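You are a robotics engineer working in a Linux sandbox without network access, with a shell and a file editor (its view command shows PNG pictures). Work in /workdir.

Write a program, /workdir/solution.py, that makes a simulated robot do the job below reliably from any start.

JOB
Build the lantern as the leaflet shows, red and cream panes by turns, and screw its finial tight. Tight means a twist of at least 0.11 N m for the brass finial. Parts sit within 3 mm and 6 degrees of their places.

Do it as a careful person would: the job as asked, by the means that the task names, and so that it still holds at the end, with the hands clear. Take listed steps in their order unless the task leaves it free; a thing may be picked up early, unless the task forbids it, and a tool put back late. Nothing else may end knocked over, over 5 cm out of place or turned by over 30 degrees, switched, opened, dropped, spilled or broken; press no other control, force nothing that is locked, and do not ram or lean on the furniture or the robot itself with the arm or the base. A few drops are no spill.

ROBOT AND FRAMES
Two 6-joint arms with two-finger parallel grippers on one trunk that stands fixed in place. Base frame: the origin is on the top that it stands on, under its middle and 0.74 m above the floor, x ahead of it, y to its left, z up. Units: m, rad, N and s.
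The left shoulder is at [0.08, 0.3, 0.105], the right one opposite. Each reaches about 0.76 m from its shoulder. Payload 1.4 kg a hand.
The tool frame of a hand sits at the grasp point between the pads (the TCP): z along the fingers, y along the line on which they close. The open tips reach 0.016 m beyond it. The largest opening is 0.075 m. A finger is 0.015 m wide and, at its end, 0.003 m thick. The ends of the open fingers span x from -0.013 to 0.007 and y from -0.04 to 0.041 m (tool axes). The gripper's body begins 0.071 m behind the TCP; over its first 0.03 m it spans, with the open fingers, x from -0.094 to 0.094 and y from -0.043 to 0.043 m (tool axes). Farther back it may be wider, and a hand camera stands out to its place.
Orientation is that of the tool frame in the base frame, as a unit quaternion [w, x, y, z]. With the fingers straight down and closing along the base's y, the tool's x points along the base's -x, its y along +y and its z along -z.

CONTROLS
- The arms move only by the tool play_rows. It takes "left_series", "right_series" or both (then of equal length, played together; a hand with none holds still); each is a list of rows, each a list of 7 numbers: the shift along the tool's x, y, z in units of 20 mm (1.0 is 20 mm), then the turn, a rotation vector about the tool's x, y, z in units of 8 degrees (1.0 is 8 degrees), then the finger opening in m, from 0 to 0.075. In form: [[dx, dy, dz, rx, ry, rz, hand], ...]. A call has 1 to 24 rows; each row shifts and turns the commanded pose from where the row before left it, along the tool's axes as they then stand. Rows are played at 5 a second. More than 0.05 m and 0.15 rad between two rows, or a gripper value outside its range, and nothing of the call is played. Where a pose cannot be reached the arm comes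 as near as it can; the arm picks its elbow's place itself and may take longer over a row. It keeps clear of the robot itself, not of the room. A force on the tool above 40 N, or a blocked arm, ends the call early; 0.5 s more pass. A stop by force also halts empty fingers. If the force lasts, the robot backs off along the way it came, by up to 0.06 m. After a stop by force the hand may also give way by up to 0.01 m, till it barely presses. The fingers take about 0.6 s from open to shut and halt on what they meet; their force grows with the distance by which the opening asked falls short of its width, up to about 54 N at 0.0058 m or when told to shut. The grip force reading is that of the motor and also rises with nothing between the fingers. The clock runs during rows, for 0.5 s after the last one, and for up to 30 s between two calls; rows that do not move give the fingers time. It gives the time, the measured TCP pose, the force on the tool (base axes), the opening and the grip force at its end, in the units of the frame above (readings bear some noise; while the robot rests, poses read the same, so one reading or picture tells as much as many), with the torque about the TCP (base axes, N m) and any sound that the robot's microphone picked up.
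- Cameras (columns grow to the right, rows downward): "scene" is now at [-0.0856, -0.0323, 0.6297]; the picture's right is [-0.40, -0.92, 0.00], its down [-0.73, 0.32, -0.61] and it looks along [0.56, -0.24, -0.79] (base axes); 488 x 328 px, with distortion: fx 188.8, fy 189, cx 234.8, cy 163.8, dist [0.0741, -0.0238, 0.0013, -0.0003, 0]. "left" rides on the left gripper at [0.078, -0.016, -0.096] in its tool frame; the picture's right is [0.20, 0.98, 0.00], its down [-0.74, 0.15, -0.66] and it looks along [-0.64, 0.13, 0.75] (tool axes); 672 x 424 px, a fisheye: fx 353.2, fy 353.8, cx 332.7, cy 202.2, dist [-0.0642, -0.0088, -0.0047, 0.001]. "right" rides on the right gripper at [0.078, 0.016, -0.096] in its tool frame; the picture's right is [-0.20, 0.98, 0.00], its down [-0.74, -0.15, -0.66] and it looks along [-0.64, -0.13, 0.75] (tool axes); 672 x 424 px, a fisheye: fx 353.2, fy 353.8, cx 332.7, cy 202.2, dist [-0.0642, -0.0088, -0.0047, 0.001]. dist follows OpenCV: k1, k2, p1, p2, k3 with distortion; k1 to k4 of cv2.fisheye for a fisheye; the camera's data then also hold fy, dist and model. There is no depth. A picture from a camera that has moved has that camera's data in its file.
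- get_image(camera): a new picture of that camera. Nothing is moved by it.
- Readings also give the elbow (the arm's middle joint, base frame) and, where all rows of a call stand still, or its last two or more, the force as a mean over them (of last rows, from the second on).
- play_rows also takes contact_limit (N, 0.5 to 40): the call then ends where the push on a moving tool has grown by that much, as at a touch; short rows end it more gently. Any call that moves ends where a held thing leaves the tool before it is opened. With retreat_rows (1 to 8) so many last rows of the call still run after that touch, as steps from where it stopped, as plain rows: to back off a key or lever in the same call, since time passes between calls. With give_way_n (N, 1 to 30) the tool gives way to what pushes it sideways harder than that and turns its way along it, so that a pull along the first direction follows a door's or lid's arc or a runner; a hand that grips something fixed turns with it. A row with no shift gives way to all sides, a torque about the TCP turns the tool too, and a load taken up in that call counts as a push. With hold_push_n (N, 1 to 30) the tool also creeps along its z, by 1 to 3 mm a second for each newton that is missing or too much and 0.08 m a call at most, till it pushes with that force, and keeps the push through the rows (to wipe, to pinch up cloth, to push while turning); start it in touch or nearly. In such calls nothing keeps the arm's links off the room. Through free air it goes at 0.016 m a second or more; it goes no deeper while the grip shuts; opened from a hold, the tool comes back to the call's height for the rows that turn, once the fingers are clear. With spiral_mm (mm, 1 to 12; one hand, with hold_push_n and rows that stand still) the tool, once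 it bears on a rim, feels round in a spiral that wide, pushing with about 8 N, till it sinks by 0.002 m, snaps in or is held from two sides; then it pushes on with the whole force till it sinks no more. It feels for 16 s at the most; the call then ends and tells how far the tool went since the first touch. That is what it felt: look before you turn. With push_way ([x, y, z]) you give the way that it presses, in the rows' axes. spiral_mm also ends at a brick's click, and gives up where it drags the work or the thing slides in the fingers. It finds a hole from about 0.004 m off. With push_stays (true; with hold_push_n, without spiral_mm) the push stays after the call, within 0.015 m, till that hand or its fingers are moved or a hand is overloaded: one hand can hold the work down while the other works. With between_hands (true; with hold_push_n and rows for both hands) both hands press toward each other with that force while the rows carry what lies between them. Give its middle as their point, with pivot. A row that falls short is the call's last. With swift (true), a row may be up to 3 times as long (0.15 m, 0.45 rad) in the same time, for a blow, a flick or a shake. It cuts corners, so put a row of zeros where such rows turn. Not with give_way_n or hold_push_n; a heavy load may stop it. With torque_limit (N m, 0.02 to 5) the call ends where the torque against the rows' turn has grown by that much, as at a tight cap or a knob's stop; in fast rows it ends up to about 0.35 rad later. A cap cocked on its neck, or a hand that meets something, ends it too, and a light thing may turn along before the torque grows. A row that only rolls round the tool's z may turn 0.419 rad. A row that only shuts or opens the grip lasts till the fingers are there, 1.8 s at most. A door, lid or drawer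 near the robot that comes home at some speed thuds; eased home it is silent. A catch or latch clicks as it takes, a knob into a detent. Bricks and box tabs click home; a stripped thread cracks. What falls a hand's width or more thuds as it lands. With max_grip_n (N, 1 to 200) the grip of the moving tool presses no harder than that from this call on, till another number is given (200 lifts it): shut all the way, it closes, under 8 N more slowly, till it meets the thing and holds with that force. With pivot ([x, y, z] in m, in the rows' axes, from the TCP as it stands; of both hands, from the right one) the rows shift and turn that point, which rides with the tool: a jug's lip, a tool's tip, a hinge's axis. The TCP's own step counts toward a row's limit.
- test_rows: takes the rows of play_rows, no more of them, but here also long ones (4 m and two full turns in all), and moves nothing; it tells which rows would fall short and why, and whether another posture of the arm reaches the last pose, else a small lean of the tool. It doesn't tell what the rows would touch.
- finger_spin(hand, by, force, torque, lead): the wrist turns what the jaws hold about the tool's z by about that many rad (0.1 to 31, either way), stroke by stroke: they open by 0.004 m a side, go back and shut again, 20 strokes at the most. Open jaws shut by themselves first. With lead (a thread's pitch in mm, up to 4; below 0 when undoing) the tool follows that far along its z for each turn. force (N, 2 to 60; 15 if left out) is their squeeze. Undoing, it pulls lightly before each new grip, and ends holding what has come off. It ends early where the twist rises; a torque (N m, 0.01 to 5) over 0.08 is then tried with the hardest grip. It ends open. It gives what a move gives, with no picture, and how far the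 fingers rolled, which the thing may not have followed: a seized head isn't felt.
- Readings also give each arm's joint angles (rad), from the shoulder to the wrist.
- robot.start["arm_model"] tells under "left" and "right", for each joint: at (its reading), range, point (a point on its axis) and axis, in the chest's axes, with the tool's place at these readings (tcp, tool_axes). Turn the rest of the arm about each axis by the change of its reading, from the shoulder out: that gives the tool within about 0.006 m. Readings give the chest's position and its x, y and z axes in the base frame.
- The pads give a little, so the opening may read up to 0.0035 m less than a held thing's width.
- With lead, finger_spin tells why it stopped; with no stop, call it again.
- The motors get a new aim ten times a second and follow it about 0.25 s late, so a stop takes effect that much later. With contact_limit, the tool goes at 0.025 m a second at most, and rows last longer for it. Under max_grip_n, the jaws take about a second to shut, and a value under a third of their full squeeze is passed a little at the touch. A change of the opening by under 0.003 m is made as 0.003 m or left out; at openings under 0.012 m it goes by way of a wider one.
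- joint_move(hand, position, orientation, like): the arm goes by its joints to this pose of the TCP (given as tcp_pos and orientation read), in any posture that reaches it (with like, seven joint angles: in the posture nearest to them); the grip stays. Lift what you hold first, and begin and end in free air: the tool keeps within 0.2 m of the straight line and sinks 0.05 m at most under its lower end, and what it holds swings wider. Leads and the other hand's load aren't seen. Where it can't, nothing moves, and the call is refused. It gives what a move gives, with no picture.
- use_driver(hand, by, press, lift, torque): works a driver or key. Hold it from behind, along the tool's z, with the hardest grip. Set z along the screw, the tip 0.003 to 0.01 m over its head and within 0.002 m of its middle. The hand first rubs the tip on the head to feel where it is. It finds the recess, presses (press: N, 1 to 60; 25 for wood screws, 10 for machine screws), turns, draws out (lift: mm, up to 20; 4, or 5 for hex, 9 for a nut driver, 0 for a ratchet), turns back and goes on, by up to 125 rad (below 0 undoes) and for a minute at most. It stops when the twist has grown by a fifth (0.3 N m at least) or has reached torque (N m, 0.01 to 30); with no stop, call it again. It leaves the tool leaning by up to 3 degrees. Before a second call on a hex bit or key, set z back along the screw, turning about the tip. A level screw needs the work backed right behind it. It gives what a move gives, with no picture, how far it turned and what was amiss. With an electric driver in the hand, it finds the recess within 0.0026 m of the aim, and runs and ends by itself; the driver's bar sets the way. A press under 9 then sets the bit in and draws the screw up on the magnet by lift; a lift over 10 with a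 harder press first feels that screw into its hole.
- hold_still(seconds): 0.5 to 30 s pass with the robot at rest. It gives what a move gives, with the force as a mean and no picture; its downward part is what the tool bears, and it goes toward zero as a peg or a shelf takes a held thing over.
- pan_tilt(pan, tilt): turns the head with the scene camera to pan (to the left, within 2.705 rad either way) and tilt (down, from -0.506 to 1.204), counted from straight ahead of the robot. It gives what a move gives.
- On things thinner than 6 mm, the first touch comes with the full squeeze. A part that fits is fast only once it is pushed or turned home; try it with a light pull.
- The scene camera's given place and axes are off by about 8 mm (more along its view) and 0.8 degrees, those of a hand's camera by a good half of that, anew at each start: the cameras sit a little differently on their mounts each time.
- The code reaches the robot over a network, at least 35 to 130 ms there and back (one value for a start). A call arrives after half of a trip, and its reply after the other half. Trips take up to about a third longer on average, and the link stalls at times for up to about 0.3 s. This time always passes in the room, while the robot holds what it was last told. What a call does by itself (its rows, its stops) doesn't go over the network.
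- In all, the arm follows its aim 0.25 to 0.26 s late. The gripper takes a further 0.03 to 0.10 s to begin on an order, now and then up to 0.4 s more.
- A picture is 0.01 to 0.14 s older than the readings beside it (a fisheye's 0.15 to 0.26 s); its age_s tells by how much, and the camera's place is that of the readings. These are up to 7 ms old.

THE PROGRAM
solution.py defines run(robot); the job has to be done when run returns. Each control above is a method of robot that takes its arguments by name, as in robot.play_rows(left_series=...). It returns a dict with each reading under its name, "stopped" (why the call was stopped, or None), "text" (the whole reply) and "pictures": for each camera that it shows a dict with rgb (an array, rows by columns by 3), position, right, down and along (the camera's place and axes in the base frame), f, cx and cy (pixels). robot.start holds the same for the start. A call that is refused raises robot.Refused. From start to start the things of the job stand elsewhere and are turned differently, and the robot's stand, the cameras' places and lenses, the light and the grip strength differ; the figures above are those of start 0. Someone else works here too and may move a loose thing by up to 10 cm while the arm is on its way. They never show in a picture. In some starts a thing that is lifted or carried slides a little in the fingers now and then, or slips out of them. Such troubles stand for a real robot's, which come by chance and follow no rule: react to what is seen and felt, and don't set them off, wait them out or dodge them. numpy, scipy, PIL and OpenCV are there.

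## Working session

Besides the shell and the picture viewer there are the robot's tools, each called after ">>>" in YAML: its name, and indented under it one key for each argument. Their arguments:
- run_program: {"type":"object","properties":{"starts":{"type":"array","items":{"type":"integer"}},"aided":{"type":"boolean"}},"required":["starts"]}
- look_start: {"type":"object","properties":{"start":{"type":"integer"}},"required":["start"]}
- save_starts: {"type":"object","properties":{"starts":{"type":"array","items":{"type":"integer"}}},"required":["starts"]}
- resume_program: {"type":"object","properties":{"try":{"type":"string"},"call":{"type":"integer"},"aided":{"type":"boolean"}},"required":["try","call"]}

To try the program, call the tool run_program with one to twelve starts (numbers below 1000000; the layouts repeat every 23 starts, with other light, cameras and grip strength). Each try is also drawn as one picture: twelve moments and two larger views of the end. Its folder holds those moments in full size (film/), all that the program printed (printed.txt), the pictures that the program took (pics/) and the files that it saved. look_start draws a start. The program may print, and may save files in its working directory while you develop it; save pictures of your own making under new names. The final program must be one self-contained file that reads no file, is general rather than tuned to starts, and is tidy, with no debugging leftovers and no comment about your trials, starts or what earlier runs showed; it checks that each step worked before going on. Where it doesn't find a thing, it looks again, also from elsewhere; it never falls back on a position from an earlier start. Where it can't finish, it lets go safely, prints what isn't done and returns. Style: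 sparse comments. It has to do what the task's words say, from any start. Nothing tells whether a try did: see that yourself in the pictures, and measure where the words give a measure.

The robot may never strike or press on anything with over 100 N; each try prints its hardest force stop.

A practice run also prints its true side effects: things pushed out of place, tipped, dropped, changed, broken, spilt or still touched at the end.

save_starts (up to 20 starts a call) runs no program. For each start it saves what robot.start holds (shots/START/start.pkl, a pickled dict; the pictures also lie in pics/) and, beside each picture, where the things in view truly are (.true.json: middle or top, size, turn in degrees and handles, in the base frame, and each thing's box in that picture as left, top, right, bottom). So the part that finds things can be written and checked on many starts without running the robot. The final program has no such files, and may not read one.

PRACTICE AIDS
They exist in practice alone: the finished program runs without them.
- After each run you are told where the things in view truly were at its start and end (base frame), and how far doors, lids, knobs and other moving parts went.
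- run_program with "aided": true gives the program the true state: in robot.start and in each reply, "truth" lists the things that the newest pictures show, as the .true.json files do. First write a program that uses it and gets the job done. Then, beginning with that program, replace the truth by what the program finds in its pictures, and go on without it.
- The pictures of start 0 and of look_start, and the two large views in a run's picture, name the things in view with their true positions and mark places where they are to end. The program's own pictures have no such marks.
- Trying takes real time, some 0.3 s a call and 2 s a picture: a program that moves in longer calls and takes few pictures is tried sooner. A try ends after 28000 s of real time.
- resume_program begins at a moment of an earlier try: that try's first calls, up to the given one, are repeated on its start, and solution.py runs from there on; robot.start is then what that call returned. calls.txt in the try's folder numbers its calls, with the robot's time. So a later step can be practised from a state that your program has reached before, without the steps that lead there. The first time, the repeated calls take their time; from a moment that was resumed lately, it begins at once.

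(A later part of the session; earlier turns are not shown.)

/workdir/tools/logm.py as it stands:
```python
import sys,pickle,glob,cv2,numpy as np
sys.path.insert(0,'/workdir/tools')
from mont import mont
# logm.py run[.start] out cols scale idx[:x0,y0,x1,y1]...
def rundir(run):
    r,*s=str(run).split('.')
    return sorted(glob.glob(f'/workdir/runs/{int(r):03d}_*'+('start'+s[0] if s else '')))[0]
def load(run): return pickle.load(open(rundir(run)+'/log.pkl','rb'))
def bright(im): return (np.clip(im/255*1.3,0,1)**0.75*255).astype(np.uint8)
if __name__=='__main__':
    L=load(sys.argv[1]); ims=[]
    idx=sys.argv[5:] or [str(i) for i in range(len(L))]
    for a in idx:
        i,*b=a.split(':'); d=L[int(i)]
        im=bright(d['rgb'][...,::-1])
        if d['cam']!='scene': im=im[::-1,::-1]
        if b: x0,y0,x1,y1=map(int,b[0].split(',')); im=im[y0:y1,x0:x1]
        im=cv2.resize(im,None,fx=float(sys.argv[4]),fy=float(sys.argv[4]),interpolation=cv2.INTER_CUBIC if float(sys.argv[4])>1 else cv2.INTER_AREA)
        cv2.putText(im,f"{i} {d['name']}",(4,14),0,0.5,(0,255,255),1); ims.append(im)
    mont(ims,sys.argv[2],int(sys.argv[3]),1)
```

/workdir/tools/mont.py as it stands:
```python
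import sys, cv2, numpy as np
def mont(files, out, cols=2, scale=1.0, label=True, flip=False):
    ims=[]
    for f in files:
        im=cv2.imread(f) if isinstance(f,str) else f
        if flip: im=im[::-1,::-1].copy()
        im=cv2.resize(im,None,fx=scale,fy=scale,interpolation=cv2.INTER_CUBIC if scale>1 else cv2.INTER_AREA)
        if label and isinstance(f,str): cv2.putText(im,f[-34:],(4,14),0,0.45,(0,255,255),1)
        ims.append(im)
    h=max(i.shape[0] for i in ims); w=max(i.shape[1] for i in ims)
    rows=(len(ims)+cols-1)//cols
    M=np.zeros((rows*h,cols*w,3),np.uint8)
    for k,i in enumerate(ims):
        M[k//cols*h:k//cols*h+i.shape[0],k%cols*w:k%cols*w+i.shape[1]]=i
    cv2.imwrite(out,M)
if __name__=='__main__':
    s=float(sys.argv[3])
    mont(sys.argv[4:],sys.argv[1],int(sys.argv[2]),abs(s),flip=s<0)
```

```bash
cd /workdir; cat src/c_models*; cat tools/stray1.py tools/st.py; cat dev/drop.py dev/p17.py
```

```text
# ---------------------------------------------------------------- the parts

BASE_R, SOCKET_R, SOCKET_TOP, FLOOR, RING_TOP = 0.0919, 0.072, 0.031, 0.019, 0.028
SLOT_R, SLOT_FLOOR = SOCKET_R * np.cos(30 * DEG), 0.018
POST_LENGTH, CANDLE_TOP, FINIAL_R = 0.146, 0.0455, 0.0125
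ROOF_Z, HUB_R, HUB_TOP, STUD_TOP = 0.153, 0.0148, 0.058, 0.068
PANE = np.array([0.005, 0.052, 0.132])


def socket_place(k):
    return flat(0, 0, k * 60 * DEG) @ pose((SOCKET_R, 0, FLOOR))


def slot_place(k):
    """x points outwards, through the pane."""
    return flat(0, 0, (k * 60 + 30) * DEG) @ pose((SLOT_R, 0, SLOT_FLOOR))


def corners(r, count):
    return np.array([r * bearing(2 * np.pi * k / count)[:2] for k in range(count)])


def hexagon_balls(r, z, radius):
    c = np.c_[corners(r, 6), np.full(6, z)]
    return np.vstack([strung(c[k - 1], c[k], 2 + int(r / 0.012), radius)[1:] for k in range(6)])


def make_base():
    m = Model()
    m.balls = np.vstack([hexagon_balls(BASE_R - 0.003, 0.004, 0.004), hexagon_balls(0.079, 0.022, 0.007)])
    m.circle((0, 0, RING_TOP), 0.0192, TO_BRASS, 36, RING)
    m.circle((0, 0, RING_TOP), 0.0231, -TO_BRASS, 36, RING)
    m.prism((0, 0), BASE_R, 0, BASE_R, 0.007, 6)
    m.prism((0, 0), 0.086, 0, 0.086, FLOOR, 6)
    for k in range(6):
        c = socket_place(k)[:3, 3] * [1, 1, 0]
        m.circle(c + SOCKET_TOP * Z, 0.0040, BRIGHTER, 12, HOLE)
        m.circle(c + SOCKET_TOP * Z, 0.009, ANY, 14)
        m.prism(c, 0.009, 0, 0.009, SOCKET_TOP)
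        t = slot_place(k)
        top = SOCKET_TOP - SLOT_FLOOR - 0.0002
        for s in (-1, 1):
            ends = np.array([[0, -0.025, top], [0, 0.025, top]])
            m.line(*apply(t, ends + X * s * 0.003), t[:3, 0] * s, BRIGHTER, 7)
            m.line(*apply(t, ends + X * s * 0.00625), t[:3, 0] * s, ANY, 6)
            m.box((s * 0.0046 - 0.0016, -0.027, 0), (s * 0.0046 + 0.0016, 0.027, top), t)
        a, b = bearing(k * 60 * DEG), bearing((k + 1) * 60 * DEG)
        for r, z, step in ((BASE_R, 0.0008, GREENER), (BASE_R, 0.007, ANY), (0.0865, FLOOR, ANY)):
            m.line(a * r + z * Z, b * r + z * Z, t[:3, 0] - (z < 0.001) * Z, step, 8)
    return m


# A finger in the tool's axes: z, then the x of its slanted edge and its thickness.
FINGER = np.array([[0.016, -0.005, 0.0027], [0.007, -0.0115, 0.0047], [-0.0105, -0.028, 0.008],
                   [-0.023, -0.040, 0.013], [-0.036, -0.062, 0.019], [-0.056, -0.094, 0.027],
                   [-0.066, -0.094, 0.027]])
FINGER_BACK = 0.007


def finger_corners(opening, s):
    return np.array([[[x, s * (opening / 2 + y), z] for x in (FINGER_BACK, edge) for y in (0, thick)]
                     for z, edge, thick in FINGER])


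def blind_out_hand(pic, tool, opening, margin, fingers=(-1, 1)):
    """Marks the pixels that the hand itself covers."""
    parts = [np.array([[x, y, -0.06] for x in np.linspace(-0.094, 0.012, 6) for y in np.linspace(-0.07, 0.07, 9)]
                      + [[0.012, y, -0.1] for y in np.linspace(-0.07, 0.07, 9)])]
    for s in fingers:
        c = finger_corners(opening, s)
        parts += [np.vstack(pair) for pair in zip(c, c[1:])]
    pic.blind = np.zeros_like(pic.blind)
    for points in parts:
        cv2.fillConvexPoly(pic.blind, cv2.convexHull(np.rint(pic.project(apply(tool, points))).astype(np.int32)), 1)
    pic.blind = cv2.dilate(pic.blind, cv2.getStructuringElement(cv2.MORPH_ELLIPSE, (2 * margin + 1,) * 2))


def between_fingers(pic):
    """The picture as it shows a held part, which stands in front of the far finger."""
    view = copy.copy(pic)
    blind_out_hand(view, pic.tool, pic.width, 3, (1,))
    return view


def blind_out(pic, balls, margin=3):
    uv = pic.project(balls[:, :3])
    reach = pic.f[0] * balls[:, 3] / np.linalg.norm(balls[:, :3] - pic.pose[:3, 3], axis=1) + margin
    points = (uv[:, None] + reach[:, None, None] * corners(1.0, 8)).reshape(-1, 2)
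    cv2.fillConvexPoly(pic.blind, cv2.convexHull(np.rint(points).astype(np.int32)), 1)


def make_fingers(opening):
    m = Model()
    for s in (-1, 1):
        c = finger_corners(opening, s)
        for i, count in ((0, 5), (1, 8), (2, 5), (3, 5)):
            m.line(c[i, 1], c[i + 1, 1], s * Y, ANY, count)
        m.line(c[0, 0], c[0, 1], Z, ANY, 3)
        for i, count in ((0, 4), (1, 8)):
            m.line(c[i, 2], c[i + 1, 2], -s * Y, ANY, count)
    return m


def make_post():
    m = Model()
    half = [(1.75, 0), (3.85, 4), (3.85, 12), (6.3, 12)]
    m.lathe(half + [(r, 146 - z) for r, z in half[::-1]], BLUER + 0.3 * GREENER, 0.005)
    for end, s, tag in ((0.0, 1, FOOT), (POST_LENGTH, -1, HEAD)):
        m.circle((0, 0, end + s * 0.0174), 0.00645, -TO_BRASS, 20, tag, -s * Z)
        m.circle((0, 0, end + s * 0.02075), 0.00645, -TO_BRASS, 20, tag, s * Z)
    m.balls = np.vstack([strung(0.018 * Z, 0.128 * Z, 14, 0.0065), strung(0.004 * Z, 0.142 * Z, 24, 0.004)])
    m.tinted = spaced(0 * Z, POST_LENGTH * Z, 30)
    return m


def make_pane(to_silk=None, proud=0.0):
    m = Model()
    x, y, z, frame, rail = PANE[0] / 2, PANE[1] / 2, PANE[2], 0.004, 0.015
    m.box((-x, -y, 0), (x, y, z))
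    for s, w in itertools.product((-1, 1), repeat=2):
        end = z * (w > 0)
        m.crease((s * x, w * y, 0), (s * x, w * y, z), s * X, w * Y, GREENER, 16)
        m.crease((s * x, -y, end), (s * x, y, end), s * X, w * Z, GREENER, 10)
        m.crease((-x, s * y, end), (x, s * y, end), s * Y, w * Z, GREENER, 4)
        if to_silk is not None:
            face, inner, end = s * (x + proud), y - frame, z - frame if w > 0 else rail
            m.line((face, w * inner, rail), (face, w * inner, z - frame), -w * Y, to_silk, 16, SILK)
            m.line((face, -inner, end), (face, inner, end), -w * Z, to_silk, 10, SILK)
    m.balls = np.vstack([strung((0, w, x), (0, w, z - x), 13, x) for w in np.linspace(x - y, y - x, 6)])
    m.tinted = m.balls[(np.abs(m.balls[:, 1]) > y - frame) | (m.balls[:, 2] < rail) | (m.balls[:, 2] > z - frame), :3]
    return m


def make_candle():
    m = Model("white")
    m.lathe([(19, 0), (19, CANDLE_TOP / MM)], ANY, 0.005)
    m.circle((0, 0, CANDLE_TOP), 0.019, -Z, 36, RING)
    m.round(0.0043, 0.0523, 0.001, 0.066, BLUER, 4, PIN)
    m.rim(0.0043, 0.0523, (1, -0.4), (1, 0.25), BLUER, 12, PIN)
    m.prism((0, 0), 0.0035, CANDLE_TOP, 0.002, 0.066, 6)
    m.balls = np.vstack([strung((*p, 0.002), (*p, CANDLE_TOP - 0.002), 4, 0.002) for p in corners(0.017, 12)]
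                        + [[0, 0, 0.06, 0.006]])
    m.tinted = m.balls[:-1, :3]
    return m


def make_roof():
    m = Model()
    under, eave = 0.013, 0.017
    ribs = [(0.024, 0.037), (0.0483, 0.0259), (0.085, 0.0187)]
    m.prism((0, 0), BASE_R, under, BASE_R, eave, 6)
    m.prism((0, 0), BASE_R - 0.001, eave, 0.0483, 0.025, 6)
    m.prism((0, 0), 0.0483, 0.025, 0.024, 0.036, 6)
    m.prism((0, 0), HUB_R, under, HUB_R, HUB_TOP, 16)
    m.prism((0, 0), 0.0017, HUB_TOP, 0.0017, STUD_TOP, 6)
    m.circle((0, 0, HUB_TOP), HUB_R, ANY, 28, RING)
    m.circle((0, 0, 0.0361), HUB_R, BRIGHTER, 20)
    m.round(HUB_R, 0.0361, HUB_R, HUB_TOP, BRIGHTER, 5)
    m.round(0.0021, HUB_TOP, 0.0021, STUD_TOP, -TO_BRASS, 4, PIN)
    for k in range(6):
        a, b, out = bearing(k * 60 * DEG), bearing((k + 1) * 60 * DEG), bearing((k * 60 + 30) * DEG)
        for (r0, z0), (r1, z1) in zip(ribs, ribs[1:]):
            m.rod(a * r0 + z0 * Z, a * r1 + z1 * Z, 0.00086, -TO_BRASS, 6, RIB)
        m.crease(a * BASE_R + eave * Z, b * BASE_R + eave * Z, out, Z + 0.2 * out, GREENER, 12)
        m.crease(a * BASE_R + under * Z, b * BASE_R + under * Z, out, -Z, GREENER, 12)
        m.prism(a * SOCKET_R, 0.009, 0, 0.009, under, 6)
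        m.box((-0.005, -0.03, 0), (0.005, 0.03, under), shifted(slot_place(k), -Z * SLOT_FLOOR))
    m.balls = np.vstack([hexagon_balls(BASE_R - 0.002, 0.015, 0.003), hexagon_balls(SOCKET_R + 0.002, 0.007, 0.007),
                         hexagon_balls(0.05, 0.02, 0.007), hexagon_balls(0.025, 0.025, 0.012)])
    m.tinted = m.balls[:, :3]
    return m


def make_finial():
    m = Model("brass")
    m.lathe([(12.7, 0), (12.7, 12), (9, 12), (11.6, 17.5), (11.9, 20.5), (6, 27.5), (7.2, 31.2), (0.5, 41.5)], BLUER, 0.003)
    m.circle((0, 0, 0), 0.0031, BRIGHTER, 10, HOLE)
    m.balls = np.array([(*p, 0.002, 0.002) for p in corners(0.0107, 10)] + [(0, 0, 0.02, 0.012), (0, 0, 0.035, 0.006)])
    m.tinted = np.vstack([m.balls[:10, :3], spaced(0.01 * Z, 0.038 * Z, 10)])
    return m


def make_rack(half, stock):
    m = Model()
    for model, t in stock:
        m.include(model, t)
    m.box(np.multiply(half, [-1, -1, 0]), half)
    return m


def make_pane_rack(stock):
    m = make_rack((0.128, 0.036, 0.015), stock)
    for t in PANE_PLACES:
        if all(length(gap(t, taken)[:3]) > 0.01 for _, taken in stock):
            mouth = t[:3, 3] + 0.012 * Z
            for s in (-1, 1):
                side, end = mouth + s * 0.0027 * X, mouth + s * 0.0274 * Y
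                m.line(side - 0.027 * Y, side + 0.027 * Y, s * X, BRIGHTER, 8)
                m.line(end - 0.0018 * X, end + 0.0018 * X, s * Y, BRIGHTER, 4)
    return m


BASE, POST, CANDLE, ROOF, FINIAL = make_base(), make_post(), make_candle(), make_roof(), make_finial()
RED, CREAM, ANY_PANE = make_pane(REDDER, 0.0004), make_pane(GREENER), make_pane()
POST_PLACES = [pose((x, y, 0.002)) for x in (-0.023, 0.023) for y in (-0.046, 0, 0.046)]
PANE_PLACES = [pose(((k - 2.5) * 0.045, 0, 0.003)) for k in range(6)]
POST_RACK = make_rack((0.039, 0.065, 0.014), [(POST, t) for t in POST_PLACES])
PANE_RACK = make_pane_rack([(ANY_PANE, t) for t in PANE_PLACES])
from st import *
import time
w=state('/workdir/runs/040_start17/state_c614.pkl'); L=load('040.17')
a=w.arm; pics=[picof(a,d,6,own=True) for d in L[91:104]]
a.q=pics[-1].q
part=w.panes[2]; t0=time.time()
known=[moved_balls(p.model.balls,p.pose) for p in w.parts if p is not part]
ts=strays(pics,part.model,known,np.array([.3,-.3])); print(time.time()-t0)
for t in ts[:5]:
    t0=time.time(); f=refine(pics,part.model,t,w.solids(part))
    print((apply(t,Z*.066)*1e3).round(1),round(lean(t)/DEG),'->',(apply(f.pose,Z*.066)*1e3).round(1),round(lean(f.pose)/DEG,1),f.pose[2,:3].round(3),'%.2f/%d'%(f.match,f.seen),'%.1fs'%(time.time()-t0))
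f=refine(pics,part.model,ts[0],w.solids(part))
ims=[draw(p,[(part.model,f.pose)],2,True) for p in clearest(pics,part.model,f.pose,w.solids(part),6)]
mont(ims,'/workdir/view/a.png',3,1)
zs=np.arange(-.004,.136,.00025); ys=np.arange(-.03,.03,.00025); ims=[]
for p in clearest(pics,part.model,f.pose,w.solids(part),3):
    s=np.sign(apply(inv(f.pose),p.pose[:3,3])[0])
    g=np.stack(np.meshgrid([s*.0027],ys,zs,indexing='ij'),-1)[0]
    im=p.sample(p.project(apply(f.pose,g)),p.rgb); ims.append(bright(im[...,::-1]))
    r=np.log(im[40:200,:,0]/im[40:200,:,1]); r=np.median(r,0); gr=np.gradient(np.median(im[40:200,:,0],0)); 
    k=np.argsort(-abs(gr))[:24]; print(sorted((zs[k]*1e3).round(1)))
mont(ims,'/workdir/view/a.png',1,1)
from core import *
class FakeRobot:
    Refused=KeyError
    start={s+k:v for s in('left','right') for k,v in {'_joint angles':[0,.4,0,1.3,1.3,1.5,0],'_contact_force':[0]*3,'_torque':[0]*3,'_gripper_width':.075}.items()}
def state(fn):
    d=pickle.load(open(fn,'rb')); w=Job(FakeRobot()); w.__dict__.update(d.get('extra',{}))
    w.fixed,w.in_hand=d['fixed'],d['in_hand']
    w.other.q=w.other.motors(reaching('left',.24,40,.225,0,19))[0]
    for a,v in zip((w.other,w.arm),d['arms']): a.__dict__.update(v)
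    w.parts=[Part(n,globals()[m],t) for n,m,t,h in d['parts']]
    for p,(n,m,t,h) in zip(w.parts,d['parts']): p.host=None if h is None else w.rack if h=='rack' else w.parts[h]
    if 'racks' in d: w.rack.place,w.post_rack.place=d['racks']
    one=lambda n:[p for p in w.parts if p.name==n]
    w.base,w.roof,w.candle,w.finial=(one(n)[0] for n in('base','roof','candle','finial')); w.posts,w.panes=one('post'),one('pane')
    w.held=None if d['held'] is None else w.parts[d['held']]; return w
def why(room,q):
    t,p,_=chain(room.arm.side,room.arm.links(q)); hand=moved_balls(room.balls,room.stand@t); p=apply(room.stand,p)
    b=np.vstack([hand,strung(p[1],p[2],8,.034)[2:],strung(p[2],p[3],8,.036),strung(p[3],p[4],3,.04)])
    d=np.maximum.reduceat(room.planes[:,:3]@b[:,:3].T-room.planes[:,3:],room.firsts)-b[:,3]; i,j=np.unravel_index(d.argmin(),d.shape)
    return 'solid %d ball %d/%d %s at %s d %.4f own %.4f'%(i,j,len(hand),room.balls[j] if j<len(hand) else '',b[j],d.min(),min(beside(hand,p[1],p[2]),beside(hand,p[0]*[1,1,0],p[0]+.02*Z))-.046)
DROP=[None]
_ga=Counted.__getattr__
def _ga2(s,n):
    g=_ga(s,n)
    if n!='play_rows' or DROP[0] is None: return g
    def h(**k):
        rows=k['right_series']; at,width=DROP[0]
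        if at>len(rows)-4 and len(rows)==24: DROP[0]=(max(at-24,0),width); return g(**k)
        at=max(0,min(at,len(rows)-4)); DROP[0]=None; say('! DROP at row',at,'of',len(rows))
        rows=rows[:at]+[r[:6]+[width+.012] for r in rows[at:at+2]]+[[0.]*6+[width+.012]]*3+[[0.]*6+[0.]]*5
        g(right_series=rows[:-8]+rows[-8:-7]); o=dict(g(right_series=rows[-7:])); o['stopped']='dropped'; return o
    return h
Counted.__getattr__=_ga2
PLAN={}
_bring=Hand.bring
def _dbring(w,seat,host):
    if host is not None and PLAN.get(w.held.name):
        at=PLAN[w.held.name].pop(0)
        if at is not None: DROP[0]=(at,w.grasp.width)
    return _bring(w,seat,host)
Hand.bring=_dbring
def probe(robot):
    robot=Counted(robot); w=Job(robot); NAME[0]='survey'
    x=[t for t in robot.start['truth'] if t['name']=='lantern base'][0]['centre'][0]
    if x<.3: PLAN.update(candle=[5],post=[3,None,None,5,None,None,8])
    else: PLAN.update(pane=[3,None,None,5,None,None,7])
    if x<.3:
        def fin(w): raise SystemExit
        _fill=Job.fill
        def fill(w,parts,seats):
            if parts[0].name=='pane': raise KeyError('stop')
            return _fill(w,parts,seats)
        Job.fill=fill
    else: Job.fit_finial=lambda w:None
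    try:
        w.persevere(9); w.report(); say(offs(robot))
    except Exception as e:
        print('ERROR',NAME[0],repr(e)); say(traceback.format_exc()); say(offs(robot)); w.arm.picture()
    print(now(w.arm))
```

```bash
cd /workdir; cat tools/core.py; ls runs/043_start2 | head -40; grep -n "Setback\|DROP\|scour\|locate" runs/043_start2/trace.txt | cut -c1-220 | head -40
```

```text
import sys,glob,pickle
sys.path.insert(0,'/workdir/tools')
for _f in sorted(glob.glob('/workdir/src/[a-y]_*.py')): exec(compile(open(_f).read(),_f,'exec'))
from logm import load,bright,rundir
from mont import mont
np.set_printoptions(precision=4,suppress=True,linewidth=190)
def draw(pic,items,scale=2,crop=True,text='',pad=12):
    im=cv2.resize(bright(pic.rgb[...,::-1]),None,fx=scale,fy=scale,interpolation=cv2.INTER_CUBIC); allu=[]
    cs,_=cv2.findContours(cv2.resize(pic.blind,None,fx=scale,fy=scale,interpolation=cv2.INTER_NEAREST),cv2.RETR_LIST,cv2.CHAIN_APPROX_NONE); cv2.drawContours(im,cs,-1,(255,100,0),1)
    for it in items:
        if isinstance(it,Fit): u=pic.project(apply(it.pose,it.marks[:,:3])); h=it.hits
        else:
            mk=outline(pic,it[0],it[1]); u=pic.project(apply(it[1],mk[:,:3])); h=np.full(len(u),2)
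        allu.append(u)
        for q,k in zip(u,h):
            x,y=np.rint((q+0.5)*scale-0.5).astype(int); cv2.circle(im,(int(x),int(y)),1 if scale>1.5 else 0,[(255,0,255),(0,255,0),(255,255,0)][int(k)],-1)
    if crop and len(allu) and len(np.vstack(allu)):
        u=np.vstack(allu); a=np.maximum((u.min(0)-pad)*scale,0).astype(int); b=((u.max(0)+pad)*scale).astype(int); im=im[a[1]:b[1],a[0]:b[0]]
    im=np.ascontiguousarray(im[::-1,::-1] if pic.fisheye else im)
    cv2.putText(im,text,(3,12),0,0.42,(0,255,255),1); return im
def tr(d,name): return [t for t in d['truth'] if t['name']==name]
class _R: pass
def offline_arm(side='right'):
    r=_R(); r.start={side+'_joint angles':[0,.4,0,1.3,1.3,1.5,0],side+'_contact_force':[0]*3,side+'_torque':[0]*3,side+'_gripper_width':.075}
    return Arm(r,side)
def picof(a,d,margin=5,own=False):
    if own: a.errors=d['errors']; a.origin=d.get('origin',np.eye(4))
    pic=Picture(d); pic.q,pic.slack,pic.width=d['q'],d.get('slack',0),d['g']; pic.d=d; a.place(pic,margin); return pic
calls.txt
film
film.png
log.pkl
pics
printed.txt
rec.pkl
solution.py
state_c133.pkl
state_c165.pkl
state_c206.pkl
state_c244.pkl
state_c281.pkl
state_c324.pkl
state_c336.pkl
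state_c373.pkl
state_c42.pkl
state_c432.pkl
state_c472.pkl
state_c519.pkl
state_c575.pkl
state_c630.pkl
state_c684.pkl
state_c72.pkl
state_c730.pkl
state_c745.pkl
state_c800.pkl
state_c829.pkl
state_c98.pkl
trace.txt
115:! DROP at row 3 of 24
120:  locate base  [ 2.6  1.3 -0.1  0.3 -0.2  0.2] None true-est [-15.1 -11.1   0.1] tilt 0/0.5
121:  locate roof  [ 0.5  1.4  1.1  0.2 -0.1 -0. ] None true-est [-9.4 -9.9 -1.1] tilt 0/0.3
122:  locate finial  [-0.   1.  -3.6  0.   0.   0. ] None no truth
123:  scour pane 67 79
131:  locate pane  [  7.9  14.6 -64.4  59.7  85.6 -70.6] None true-est [-16.9  -5.3  -2.2] tilt 90/89.3
168:  locate base  [-0.7 -1.1 -0.5 -0.2  0.2  0. ] None true-est [-13.5  -7.9   0.3] tilt 0/0.2
169:  locate roof  [ 0.8 -0.  -0.1 -0.1 -0.   0.1] None true-est [-10.1 -10.2  -1.1] tilt 0/0.2
170:  locate finial  [-0.8  0.5  0.2  0.1  0.  -0. ] None no truth
171:  scour pane 98 110
181:  locate pane the pane is not where it was [0. 0. 0. 0. 0. 0.] None true-est [ -4.1 -13.4   2.5] tilt 0/5.6
182:! Lost('the pane is not where it was') t880 c575 < regain:2513 locate:1727 scour:1718
184:  locate base  [ 2.8  1.7  0.9  0.6 -0.4 -0. ] None true-est [-15.5 -10.3  -0.6] tilt 0/0.5
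185:  locate roof  [-0.1 -0.2  0.8  0.4  0.  -0.2] None true-est [-10.2  -9.8  -1.9] tilt 0/0.6
186:  locate finial  [ 0.7 -2.5  0.4 -0.1  0.  -0. ] None no truth
187:  scour pane 123 135
197:  locate pane the pane is not where it was [0. 0. 0. 0. 0. 0.] None true-est [ -4.1 -13.4   2.5] tilt 0/5.6
198:! Lost('the pane is not where it was') t994 c630 < regain:2513 locate:1727 scour:1718
200:  locate base  [-3.5 -2.  -0.6 -0.7  0.4 -0.1] None true-est [-12.9  -7.4  -0. ] tilt 0/0.3
201:  locate roof  [ 0.4  0.1 -0.7 -0.2  0.   0.1] None true-est [-10.5 -10.2  -1.2] tilt 0/0.3
202:  locate finial  [ 0.8  1.7  0.1 -0.  -0.  -0. ] None no truth
203:  scour pane 148 160
213:  locate pane the pane is not where it was [0. 0. 0. 0. 0. 0.] None true-est [ -4.1 -13.4   2.5] tilt 0/5.6
214:! Lost('the pane is not where it was') t1102 c684 < regain:2513 locate:1727 scour:1718
216:  locate base  [ 0.6  0.4  0.4  0.  -0.2  0. ] None true-est [-13.3  -7.9  -0.4] tilt 0/0.3
217:  locate roof  [-1.  -0.4 -0.7  0.   0.1  0.1] None true-est [-9.8 -9.5 -0.5] tilt 0/0.4
218:  locate finial  [ 0.   1.4 -2.1 -0.  -0.  -0. ] None no truth
219:  scour pane 173 185
228:  locate pane  [  4.5  -2.3   2.    0.2  -8.9 177.9] None true-est [-12.   -7.6  -0.1] tilt 0/0.2
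234:! DROP at row 4 of 8
239:  locate base  [-0.1  1.1 -0.   0.3  0.   0.1] None true-est [-12.9  -8.8  -0.3] tilt 0/0.0
240:  locate roof  [-0.3  0.5  0.5 -0.1 -0.1  0.1] None true-est [-9.2 -9.9 -1. ] tilt 0/0.3
241:  locate finial  [ 0.3 -2.   2.7  0.  -0.1 -0. ] None no truth
242:  scour pane 196 208
252:  locate pane the pane is not where it was [0. 0. 0. 0. 0. 0.] None no truth
253:! Lost('the pane is not where it was') t1346 c800 < regain:2513 locate:1727 scour:1718
255:  locate base  [ 0.7 -0.9 -0.6 -0.2  0.1 -0.1] None true-est [-13.9  -8.3   0.2] tilt 0/0.2
256:  locate roof  [ 0.4  0.1 -0.2 -0.1  0.1  0. ] None true-est [ -9.6 -10.3  -0.8] tilt 0/0.2
257:  locate finial  [ 0.6  0.9 -0.1 -0.1 -0.   0. ] None no truth
258:  scour pane 221 233
```

```bash
cd /workdir; cat dev/trace.py dev/hooks.py dev/p2.py dev/fin.py
```

```text
import traceback
OUT=open('trace.txt','w')
def say(*a): print(*a,file=OUT); OUT.flush()
CALLS=[0]
class Counted:
    def __init__(s,r): s.r=r; s.start=r.start; s.Refused=r.Refused
    def __getattr__(s,n):
        f=getattr(s.r,n)
        def g(**k):
            o=f(**k); CALLS[0]+=1; return o
        return g
MID={'base':.016,'candle':.032,'post':.073,'pane':.066,'roof':.034,'finial':.0205}
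def truth_of(a,name,near,within=.06):
    c=[t for t in (getattr(a,'truth',None) or []) if t['name'].endswith(name) and length(np.array(t['centre'])-near)<within]
    return min(c,key=lambda t:length(np.array(t['centre'])-near)) if c else None
def tcheck(w,part,t):
    p=apply(t,Z*MID[part.name]); u=truth_of(w.arm,part.name,p)
    if not u: return 'no truth'
    return 'true-est %s tilt %s/%.1f'%(mm(np.array(u['centre'])-p-OFF[0]),u['tilt'],lean(t)/DEG)
OFF=[np.zeros(3)]
LAST=[None]
_fit2=fit
def fit(*a,**k):
    LAST[0]=_fit2(*a,**k); return LAST[0]
def wrap_method(cls,name,before=None,after=None):
    f=getattr(cls,name)
    def g(self,*a,**k):
        b=before(self,*a,**k) if before else None
        try: r=f(self,*a,**k)
        except Trouble as e:
            if after:
                try: after(self,b,e,*a,**k)
                except Exception: pass
            raise
        if after: after(self,b,r,*a,**k)
        return r
    setattr(cls,name,g)
lf=lambda:'%.2f/%d'%(LAST[0].match,LAST[0].seen)
now=lambda a:'t%.0f c%d'%(a.reply['time_s'],CALLS[0])
def _take(w,part,g,grasp):
    NAME[0]='take '+part.name; say('TAKE',part.name,mm(part.pose[:2,3]),'tilt %d h %.3f w %.0f lean %.0f'%(round(np.arccos(np.clip(-g[2,2],-1,1))/DEG*np.sign(-g[2,0] or 1)),g[2,3],grasp.width/MM,lean(part.pose)/DEG),now(w.arm))
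wrap_method(Hand,'take',_take,lambda w,b,r,*a:say('  taken',r or '',w.arm.width,w.arm.reply['right_grip_force']))
wrap_method(Hand,'see',lambda w,p,s:p.pose,lambda w,b,r,p,s:p.host is None and say('  see',len(LOG)-1,six(gap(b,LAST[0].pose)),lf(),tcheck(w,p,LAST[0].pose)))
def _sl(w,b,r,pic):
    u=truth_of(w.arm,'lantern base',w.base.pose[:3,3],.2)
    d=np.array(u['centre'])-apply(w.base.pose,Z*.016) if u else None
    if u and length(d)<.008: OFF[0]=d
    say('  lantern',pic.index,six(gap(b,LAST[0].pose)),lf(),'true-est',mm(d) if u else None)
wrap_method(Hand,'see_lantern',lambda w,p:w.base.pose,_sl)
wrap_method(Hand,'see_held',lambda w,p,*a:w.in_hand,lambda w,b,r,pic,*a:say('  held',pic.index,'slid %.1f'%(r/MM),six(gap(np.eye(4),w.in_hand@inv(b))),lf(),'used' if b is not w.in_hand else 'kept',tcheck(w,w.held,pic.tool@w.in_hand)))
def wrap_fn(name,after):
    f=globals()[name]
    def g(*a,**k):
        r=f(*a,**k); after(r,*a,**k); return r
    globals()[name]=g
wrap_fn('foot_shift',lambda r,pic,t:say('   foot',pic.index,None if r is None else mm(r)))
wrap_fn('pane_has_slid',lambda r,pic,t:r and say('!  SLID',pic.index))
wrap_method(Hand,'square',lambda w:say('! square',now(w.arm)),lambda w,b,r:say('  squared',r or '',six(gap(np.eye(4),w.in_hand@w.planned_hold)),now(w.arm)))
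wrap_method(Hand,'see_rack',lambda w,p:w.rack.pose,lambda w,b,r,pic:say('  rack',pic.index,six(gap(b,LAST[0].pose)),lf()))
CUR={}
def _put(w,seat,host): NAME[0]='put '+w.held.name; CUR.update(w=w,seat=seat,part=w.held,host=host); say(' PUT',now(w.arm))
wrap_method(Hand,'put',_put,lambda w,b,r,seat,host:say('  DONE',r or '',tcheck(w,CUR['part'],placed(seat,host))))
def _steer(a,b,r,tip,goal,*x,**k):
    if not r: say('  steer failed',mm(goal-apply(a.tool,tip)),(a.q/DEG).round(),now(a))
wrap_method(Arm,'steer',None,_steer)
def _rel(a,tip):
    w=CUR['w']; c=unit(a.tool[:3,1]*[1,1,0]); return mm(np.array([c,np.cross(Z,c),Z])@(apply(a.tool,tip)-(placed(CUR['seat'],CUR['host']))[:3,3]))
def _lower(a,b,r,tip,h):
    if b is not None: say('  lower',b,'->',_rel(a,tip),r,'F',a.force[2],now(a))
wrap_method(Arm,'lower',lambda a,tip,h:_rel(a,tip) if NAME[0].startswith('put') else None,_lower)
def save(w,fn):
    pickle.dump(dict(arms=[{k:getattr(a,k) for k in('errors','origin','doubt','slack','opening','load')} for a in sorted((w.arm,w.other),key=lambda a:a.side)],extra={k:getattr(w,k) for k in('steadied','tight','surveyed','planned_hold','unsure')},grasp=next(((n,k) for n in GRASPS for k,g in enumerate([GRASPS[n]]+MAKESHIFTS.get(n,[])) if g is w.grasp),None),zz={},racks=(w.rack.place,w.post_rack.place),errors=w.arm.errors,slack=w.arm.slack,opening=w.arm.opening,fixed=w.fixed,off=OFF[0],held=w.parts.index(w.held) if w.held else None,in_hand=w.in_hand,
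        parts=[(p.name,next(n for n,v in globals().items() if v is p.model),p.place,'rack' if p.host is w.rack else w.parts.index(p.host) if p.host else None) for p in w.parts],astray=[p.astray for p in w.parts]),open(fn,'wb'))
def restore(w,fn):
    d=pickle.load(open(fn,'rb')); w.arm.errors,w.arm.slack,w.arm.opening,w.fixed,OFF[0],w.in_hand=d['errors'],d['slack'],d['opening'],d['fixed'],d['off'],d['in_hand']
    w.arm.doubt=0.0; w.surveyed=True; w.__dict__.update(d.get('extra',{}))
    if 'arms' in d:
        for a,v in zip((w.other,w.arm),d['arms']): a.__dict__.update(v)
    else: w.fixed=w.fixed[:-1]
    w.parts=[Part(n,globals()[m],t) for n,m,t,h in d['parts']]
    for p,(n,m,t,h),a in zip(w.parts,d['parts'],d['astray']): p.host=None if h is None else w.rack if h=='rack' else w.parts[h]; p.astray=a
    w.rack.place,w.post_rack.place=d['racks']
    if d.get('grasp'): n,k=d['grasp']; w.grasp=([GRASPS[n]]+MAKESHIFTS.get(n,[]))[k]
    one=lambda n:[p for p in w.parts if p.name==n]
    w.base,w.roof,w.candle,w.finial=(one(n)[0] for n in('base','roof','candle','finial')); w.posts,w.panes=one('post'),one('pane')
    w.held=None if d['held'] is None else w.parts[d['held']]; CALLS[0]=int(fn.split('_c')[-1].split('.')[0])
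wrap_method(Hand,'see_roof',None,lambda w,b,r,pic:say('  roof',pic.index,six(gap(pose(Z*ROOF_Z),same_turn(w.roof.place,np.eye(4)))),lf()))
wrap_method(Fitter,'see_finial',None,lambda w,b,r:say('  gap',r if isinstance(r,Exception) else mm(r),lf(),ftruth(w),now(w.arm)))
wrap_method(Fitter,'stroke',None,lambda w,b,r,*a:r and say('  stroke',a,r,now(w.arm)))

def _mark(name):
    def before(w,*a,**k):
        NAME[0]=name
        if w.surveyed and w.arm.side=='right': save(w,'state_c%d.pkl'%CALLS[0])
        if name!='install': say('*',name,now(w.arm))
    return before
for _n in('survey','install','draw_base_near','straighten_panes','steady_roof','fetch','screw_finial','regain','stand_down'): wrap_method(Job,_n,_mark(_n) if _n!='fetch' else (lambda w,p,t:p.name=='finial' and _mark('fetch')(w)))
def _why(w,b,r,*a):
    if isinstance(r,Exception): say('!',repr(r),now(w.arm),'<',' '.join('%s:%d'%(f.name,f.lineno) for f in traceback.extract_tb(r.__traceback__)[1:] if f.name!='g'))
wrap_method(Job,'work',None,_why); wrap_method(Job,'regain',None,_why)
wrap_method(Job,'locate',lambda w,p,*a:p.pose,lambda w,b,r,p,*a:say('  locate',p.name,r or '',six(gap(b,p.pose)),p.host and p.host.name,tcheck(w,p,p.pose)))
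def _slants(w,b,r):
    out=[]; T=[t for d in LOG[-5:] for t in d['truth'] or []]; bs=[t for t in T if t['name']=='lantern base']
    if bs:
        B=same_turn(flat(*bs[0]['centre'][:2],bs[0]['yaw']*DEG),w.base.pose)
        for pane in w.panes:
            u=[(x,t['tilt']) for t in T if t['name'].endswith('silk pane') for x in [apply(inv(B@pane.place),t['centre'])] if length(x-Z*.065)<.009]
            out.append(int(np.sign(u[-1][0][0])*u[-1][1]) if u else None)
    say('! slants',len(LOG)-5,r if isinstance(r,Exception) else np.array(r)/DEG,'true',out)
wrap_method(Job,'slants',None,_slants)

wrap_method(Hand,'set_down',lambda w,t:(NAME.__setitem__(0,'set '+w.held.name),say(' SET',mm(t[:3,3]),'lean %.0f yaw %.0f'%(lean(t)/DEG,heading(t[:3,0] if lean(t)<1 else t[:3,2])/DEG),now(w.arm)),w.held)[2],lambda w,b,r,t:say('  set',r or '',tcheck(w,b,b.pose),now(w.arm)))
wrap_fn('refine',lambda f,pics,model,t,o:say('   refine',len(pics),mm(apply(t,model.middle)),'->',mm(apply(f.pose,model.middle)),'lean %.1f %.2f/%d'%(lean(f.pose)/DEG,f.match,f.seen)))
wrap_fn('stands_straight',lambda r,pics,t,o:r or say('! not straight',mm(t[:3,3]),pics[0].index))
wrap_method(Job,'scour',lambda w,p,pics:say('  scour',p.name,pics[0].index,pics[-1].index))


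# ================================================================ development only
import pickle, time
np.set_printoptions(precision=4, suppress=True, linewidth=190)
LOG = []
REC = []
NAME = ['']
VERB = [True]
def tr(items, name): return [t for t in items if name in t['name']]
def dump():
    pickle.dump(LOG, open('log.pkl', 'wb')); pickle.dump(REC, open('rec.pkl', 'wb'))
def _picture(self, margin=4):
    r = self.robot.get_image(camera=self.side); d = dict(r['pictures'][self.side])
    d.update(name=NAME[0], cam=self.side, truth=r.get('truth'), q=self.q, slack=self.slack, g=self.width, errors=self.errors.copy(), origin=self.origin, time=self.reply['time_s'], rec=len(REC), fits=[])
    LOG.append(d); self.truth = r.get('truth')
    pic = Picture(d); pic.q, pic.slack, pic.width = self.q, self.slack, self.width; pic.index = len(LOG) - 1
    self.place(pic, margin); return pic
Arm.picture = _picture
def scene(robot):
    r = robot.get_image(camera='scene'); d = dict(r['pictures']['scene']); d.update(name=NAME[0], cam='scene', truth=r.get('truth'), fits=[]); LOG.append(d); return r.get('truth')
_fit = fit
def fit(pics, model, guess, spread, *a, **k):
    f = _fit(pics, model, guess, spread, *a, **k)
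    if NAME[0] != 'survey' and hasattr(pics, 'index') and not isinstance(pics, (list, tuple)):
        name = next((n for n, v in globals().items() if v is model), '?')
        LOG[pics.index]['fits'].append(dict(model=name, guess=guess, spread=spread, pose=f.pose, match=f.match, seen=f.seen, marks=f.marks[:, :3].astype(np.float32), hits=f.hits))
    return f
_read = Arm.read
def _logread(self, reply):
    _read(self, reply)
    extra = [l for l in reply['text'].split('\n') if l and not l.startswith(('time_s', 'left_', 'right_', 'chest', 'head pan', 'right joints allow', 'left joints allow', 'stops so far: ')) or 'stopped' in l]
    REC.append(dict(name=NAME[0], side=self.side, t=reply['time_s'], q=self.q, aim=getattr(self, 'aim', None), f=self.force, T=self.torque, g=self.width, gf=reply[self.side + '_grip_force'], tool=self.tool, extra=extra))
    if VERB[0] and len(REC) > 2 and (extra or reply.get('stopped')): say('   [%s %.1f]' % (NAME[0], reply['time_s']), *extra)
Arm.read = _logread
def mm(v): return np.round(np.asarray(v) / MM, 1)
def six(d): return np.round(np.asarray(d) / np.r_[[MM] * 3, [DEG] * 3], 1)
def show(a, tag=''):
    t = a.tool
    print(tag, 't', a.reply['time_s'], 'p', mm(t[:3, 3]), 'aim-q', None if a.aim is None else np.round((a.aim - a.q) / DEG, 1), 'F', a.force, 'T', a.torque, 'g', a.width, a.reply[a.side + '_grip_force'])
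def run(robot):
    try: probe(robot)
    finally: dump()
def probe(robot):
    robot=Counted(robot); w=Job(robot); NAME[0]='survey'
    try:
        w.persevere(4); w.stand_down(); w.report(); say(offs(robot))
    except Exception as e:
        print('ERROR',NAME[0],repr(e)); say(traceback.format_exc()); scene(robot); w.arm.picture()
    print(now(w.arm))
def ftruth(w):
    u=[t for t in w.arm.truth if t['name']=='brass finial']; r=[t for t in w.arm.truth if t['name']=='lantern roof']
    return [(t['centre'],t['yaw'],t['tilt']) for t in u+r]
def rd(w,tag,top):
    a=w.arm; t=a.tool@w.in_hand
    lag=(a.aim-a.q-a.friction(a.q)[0])/DEG if a.aim is not None else np.zeros(6)
    say(tag,mm(t[:3,3]-top),'lean %.1f yaw %.1f'%(lean(t)/DEG,wrap(heading(a.tool[:3,2])-bearing_from('right',top))/DEG),'lag',lag.round(1),'F',a.force,'T',a.torque,a.width,now(a),a.reply['stopped'] or '')
def offs(robot):
    T=scene(robot); b=[t for t in T if t['name']=='lantern base']
    if not b: return 'no base'
    b=b[0]; B=flat(*b['centre'][:2],b['yaw']*DEG); out=['base %s %s'%(b['centre'][:2],b['yaw'])]
    for t in T:
        for n,pl,h in(('post',socket_place,.073),('pane',slot_place,.066)):
            if t['name'].endswith(n) and 'model' not in t['name']:
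                d=[apply(inv(B@pl(k)),t['centre'])-Z*h for k in range(6)]; k=np.argmin([length(x) for x in d]); out.append('%s%d %s %s'%(n[:2],k,(d[k]/MM).round().astype(int),t['tilt']))
        if t['name']=='lantern roof': out.append('roof %s yaw %.0f tilt %s'%((apply(inv(B),t['centre'])/MM).round(),wrap((t['yaw']-b['yaw'])*DEG,60*DEG)/DEG,t['tilt']))
    return ' | '.join(out)
def pinch(w,k,roll,back=0,depth=.010):
    return w.roof.pose@spin(30+60*k)@pose((BASE_R*np.cos(30*DEG)+.016-depth+back,0,.016),hand_axes(np.pi,90*DEG))@spin(roll)
```

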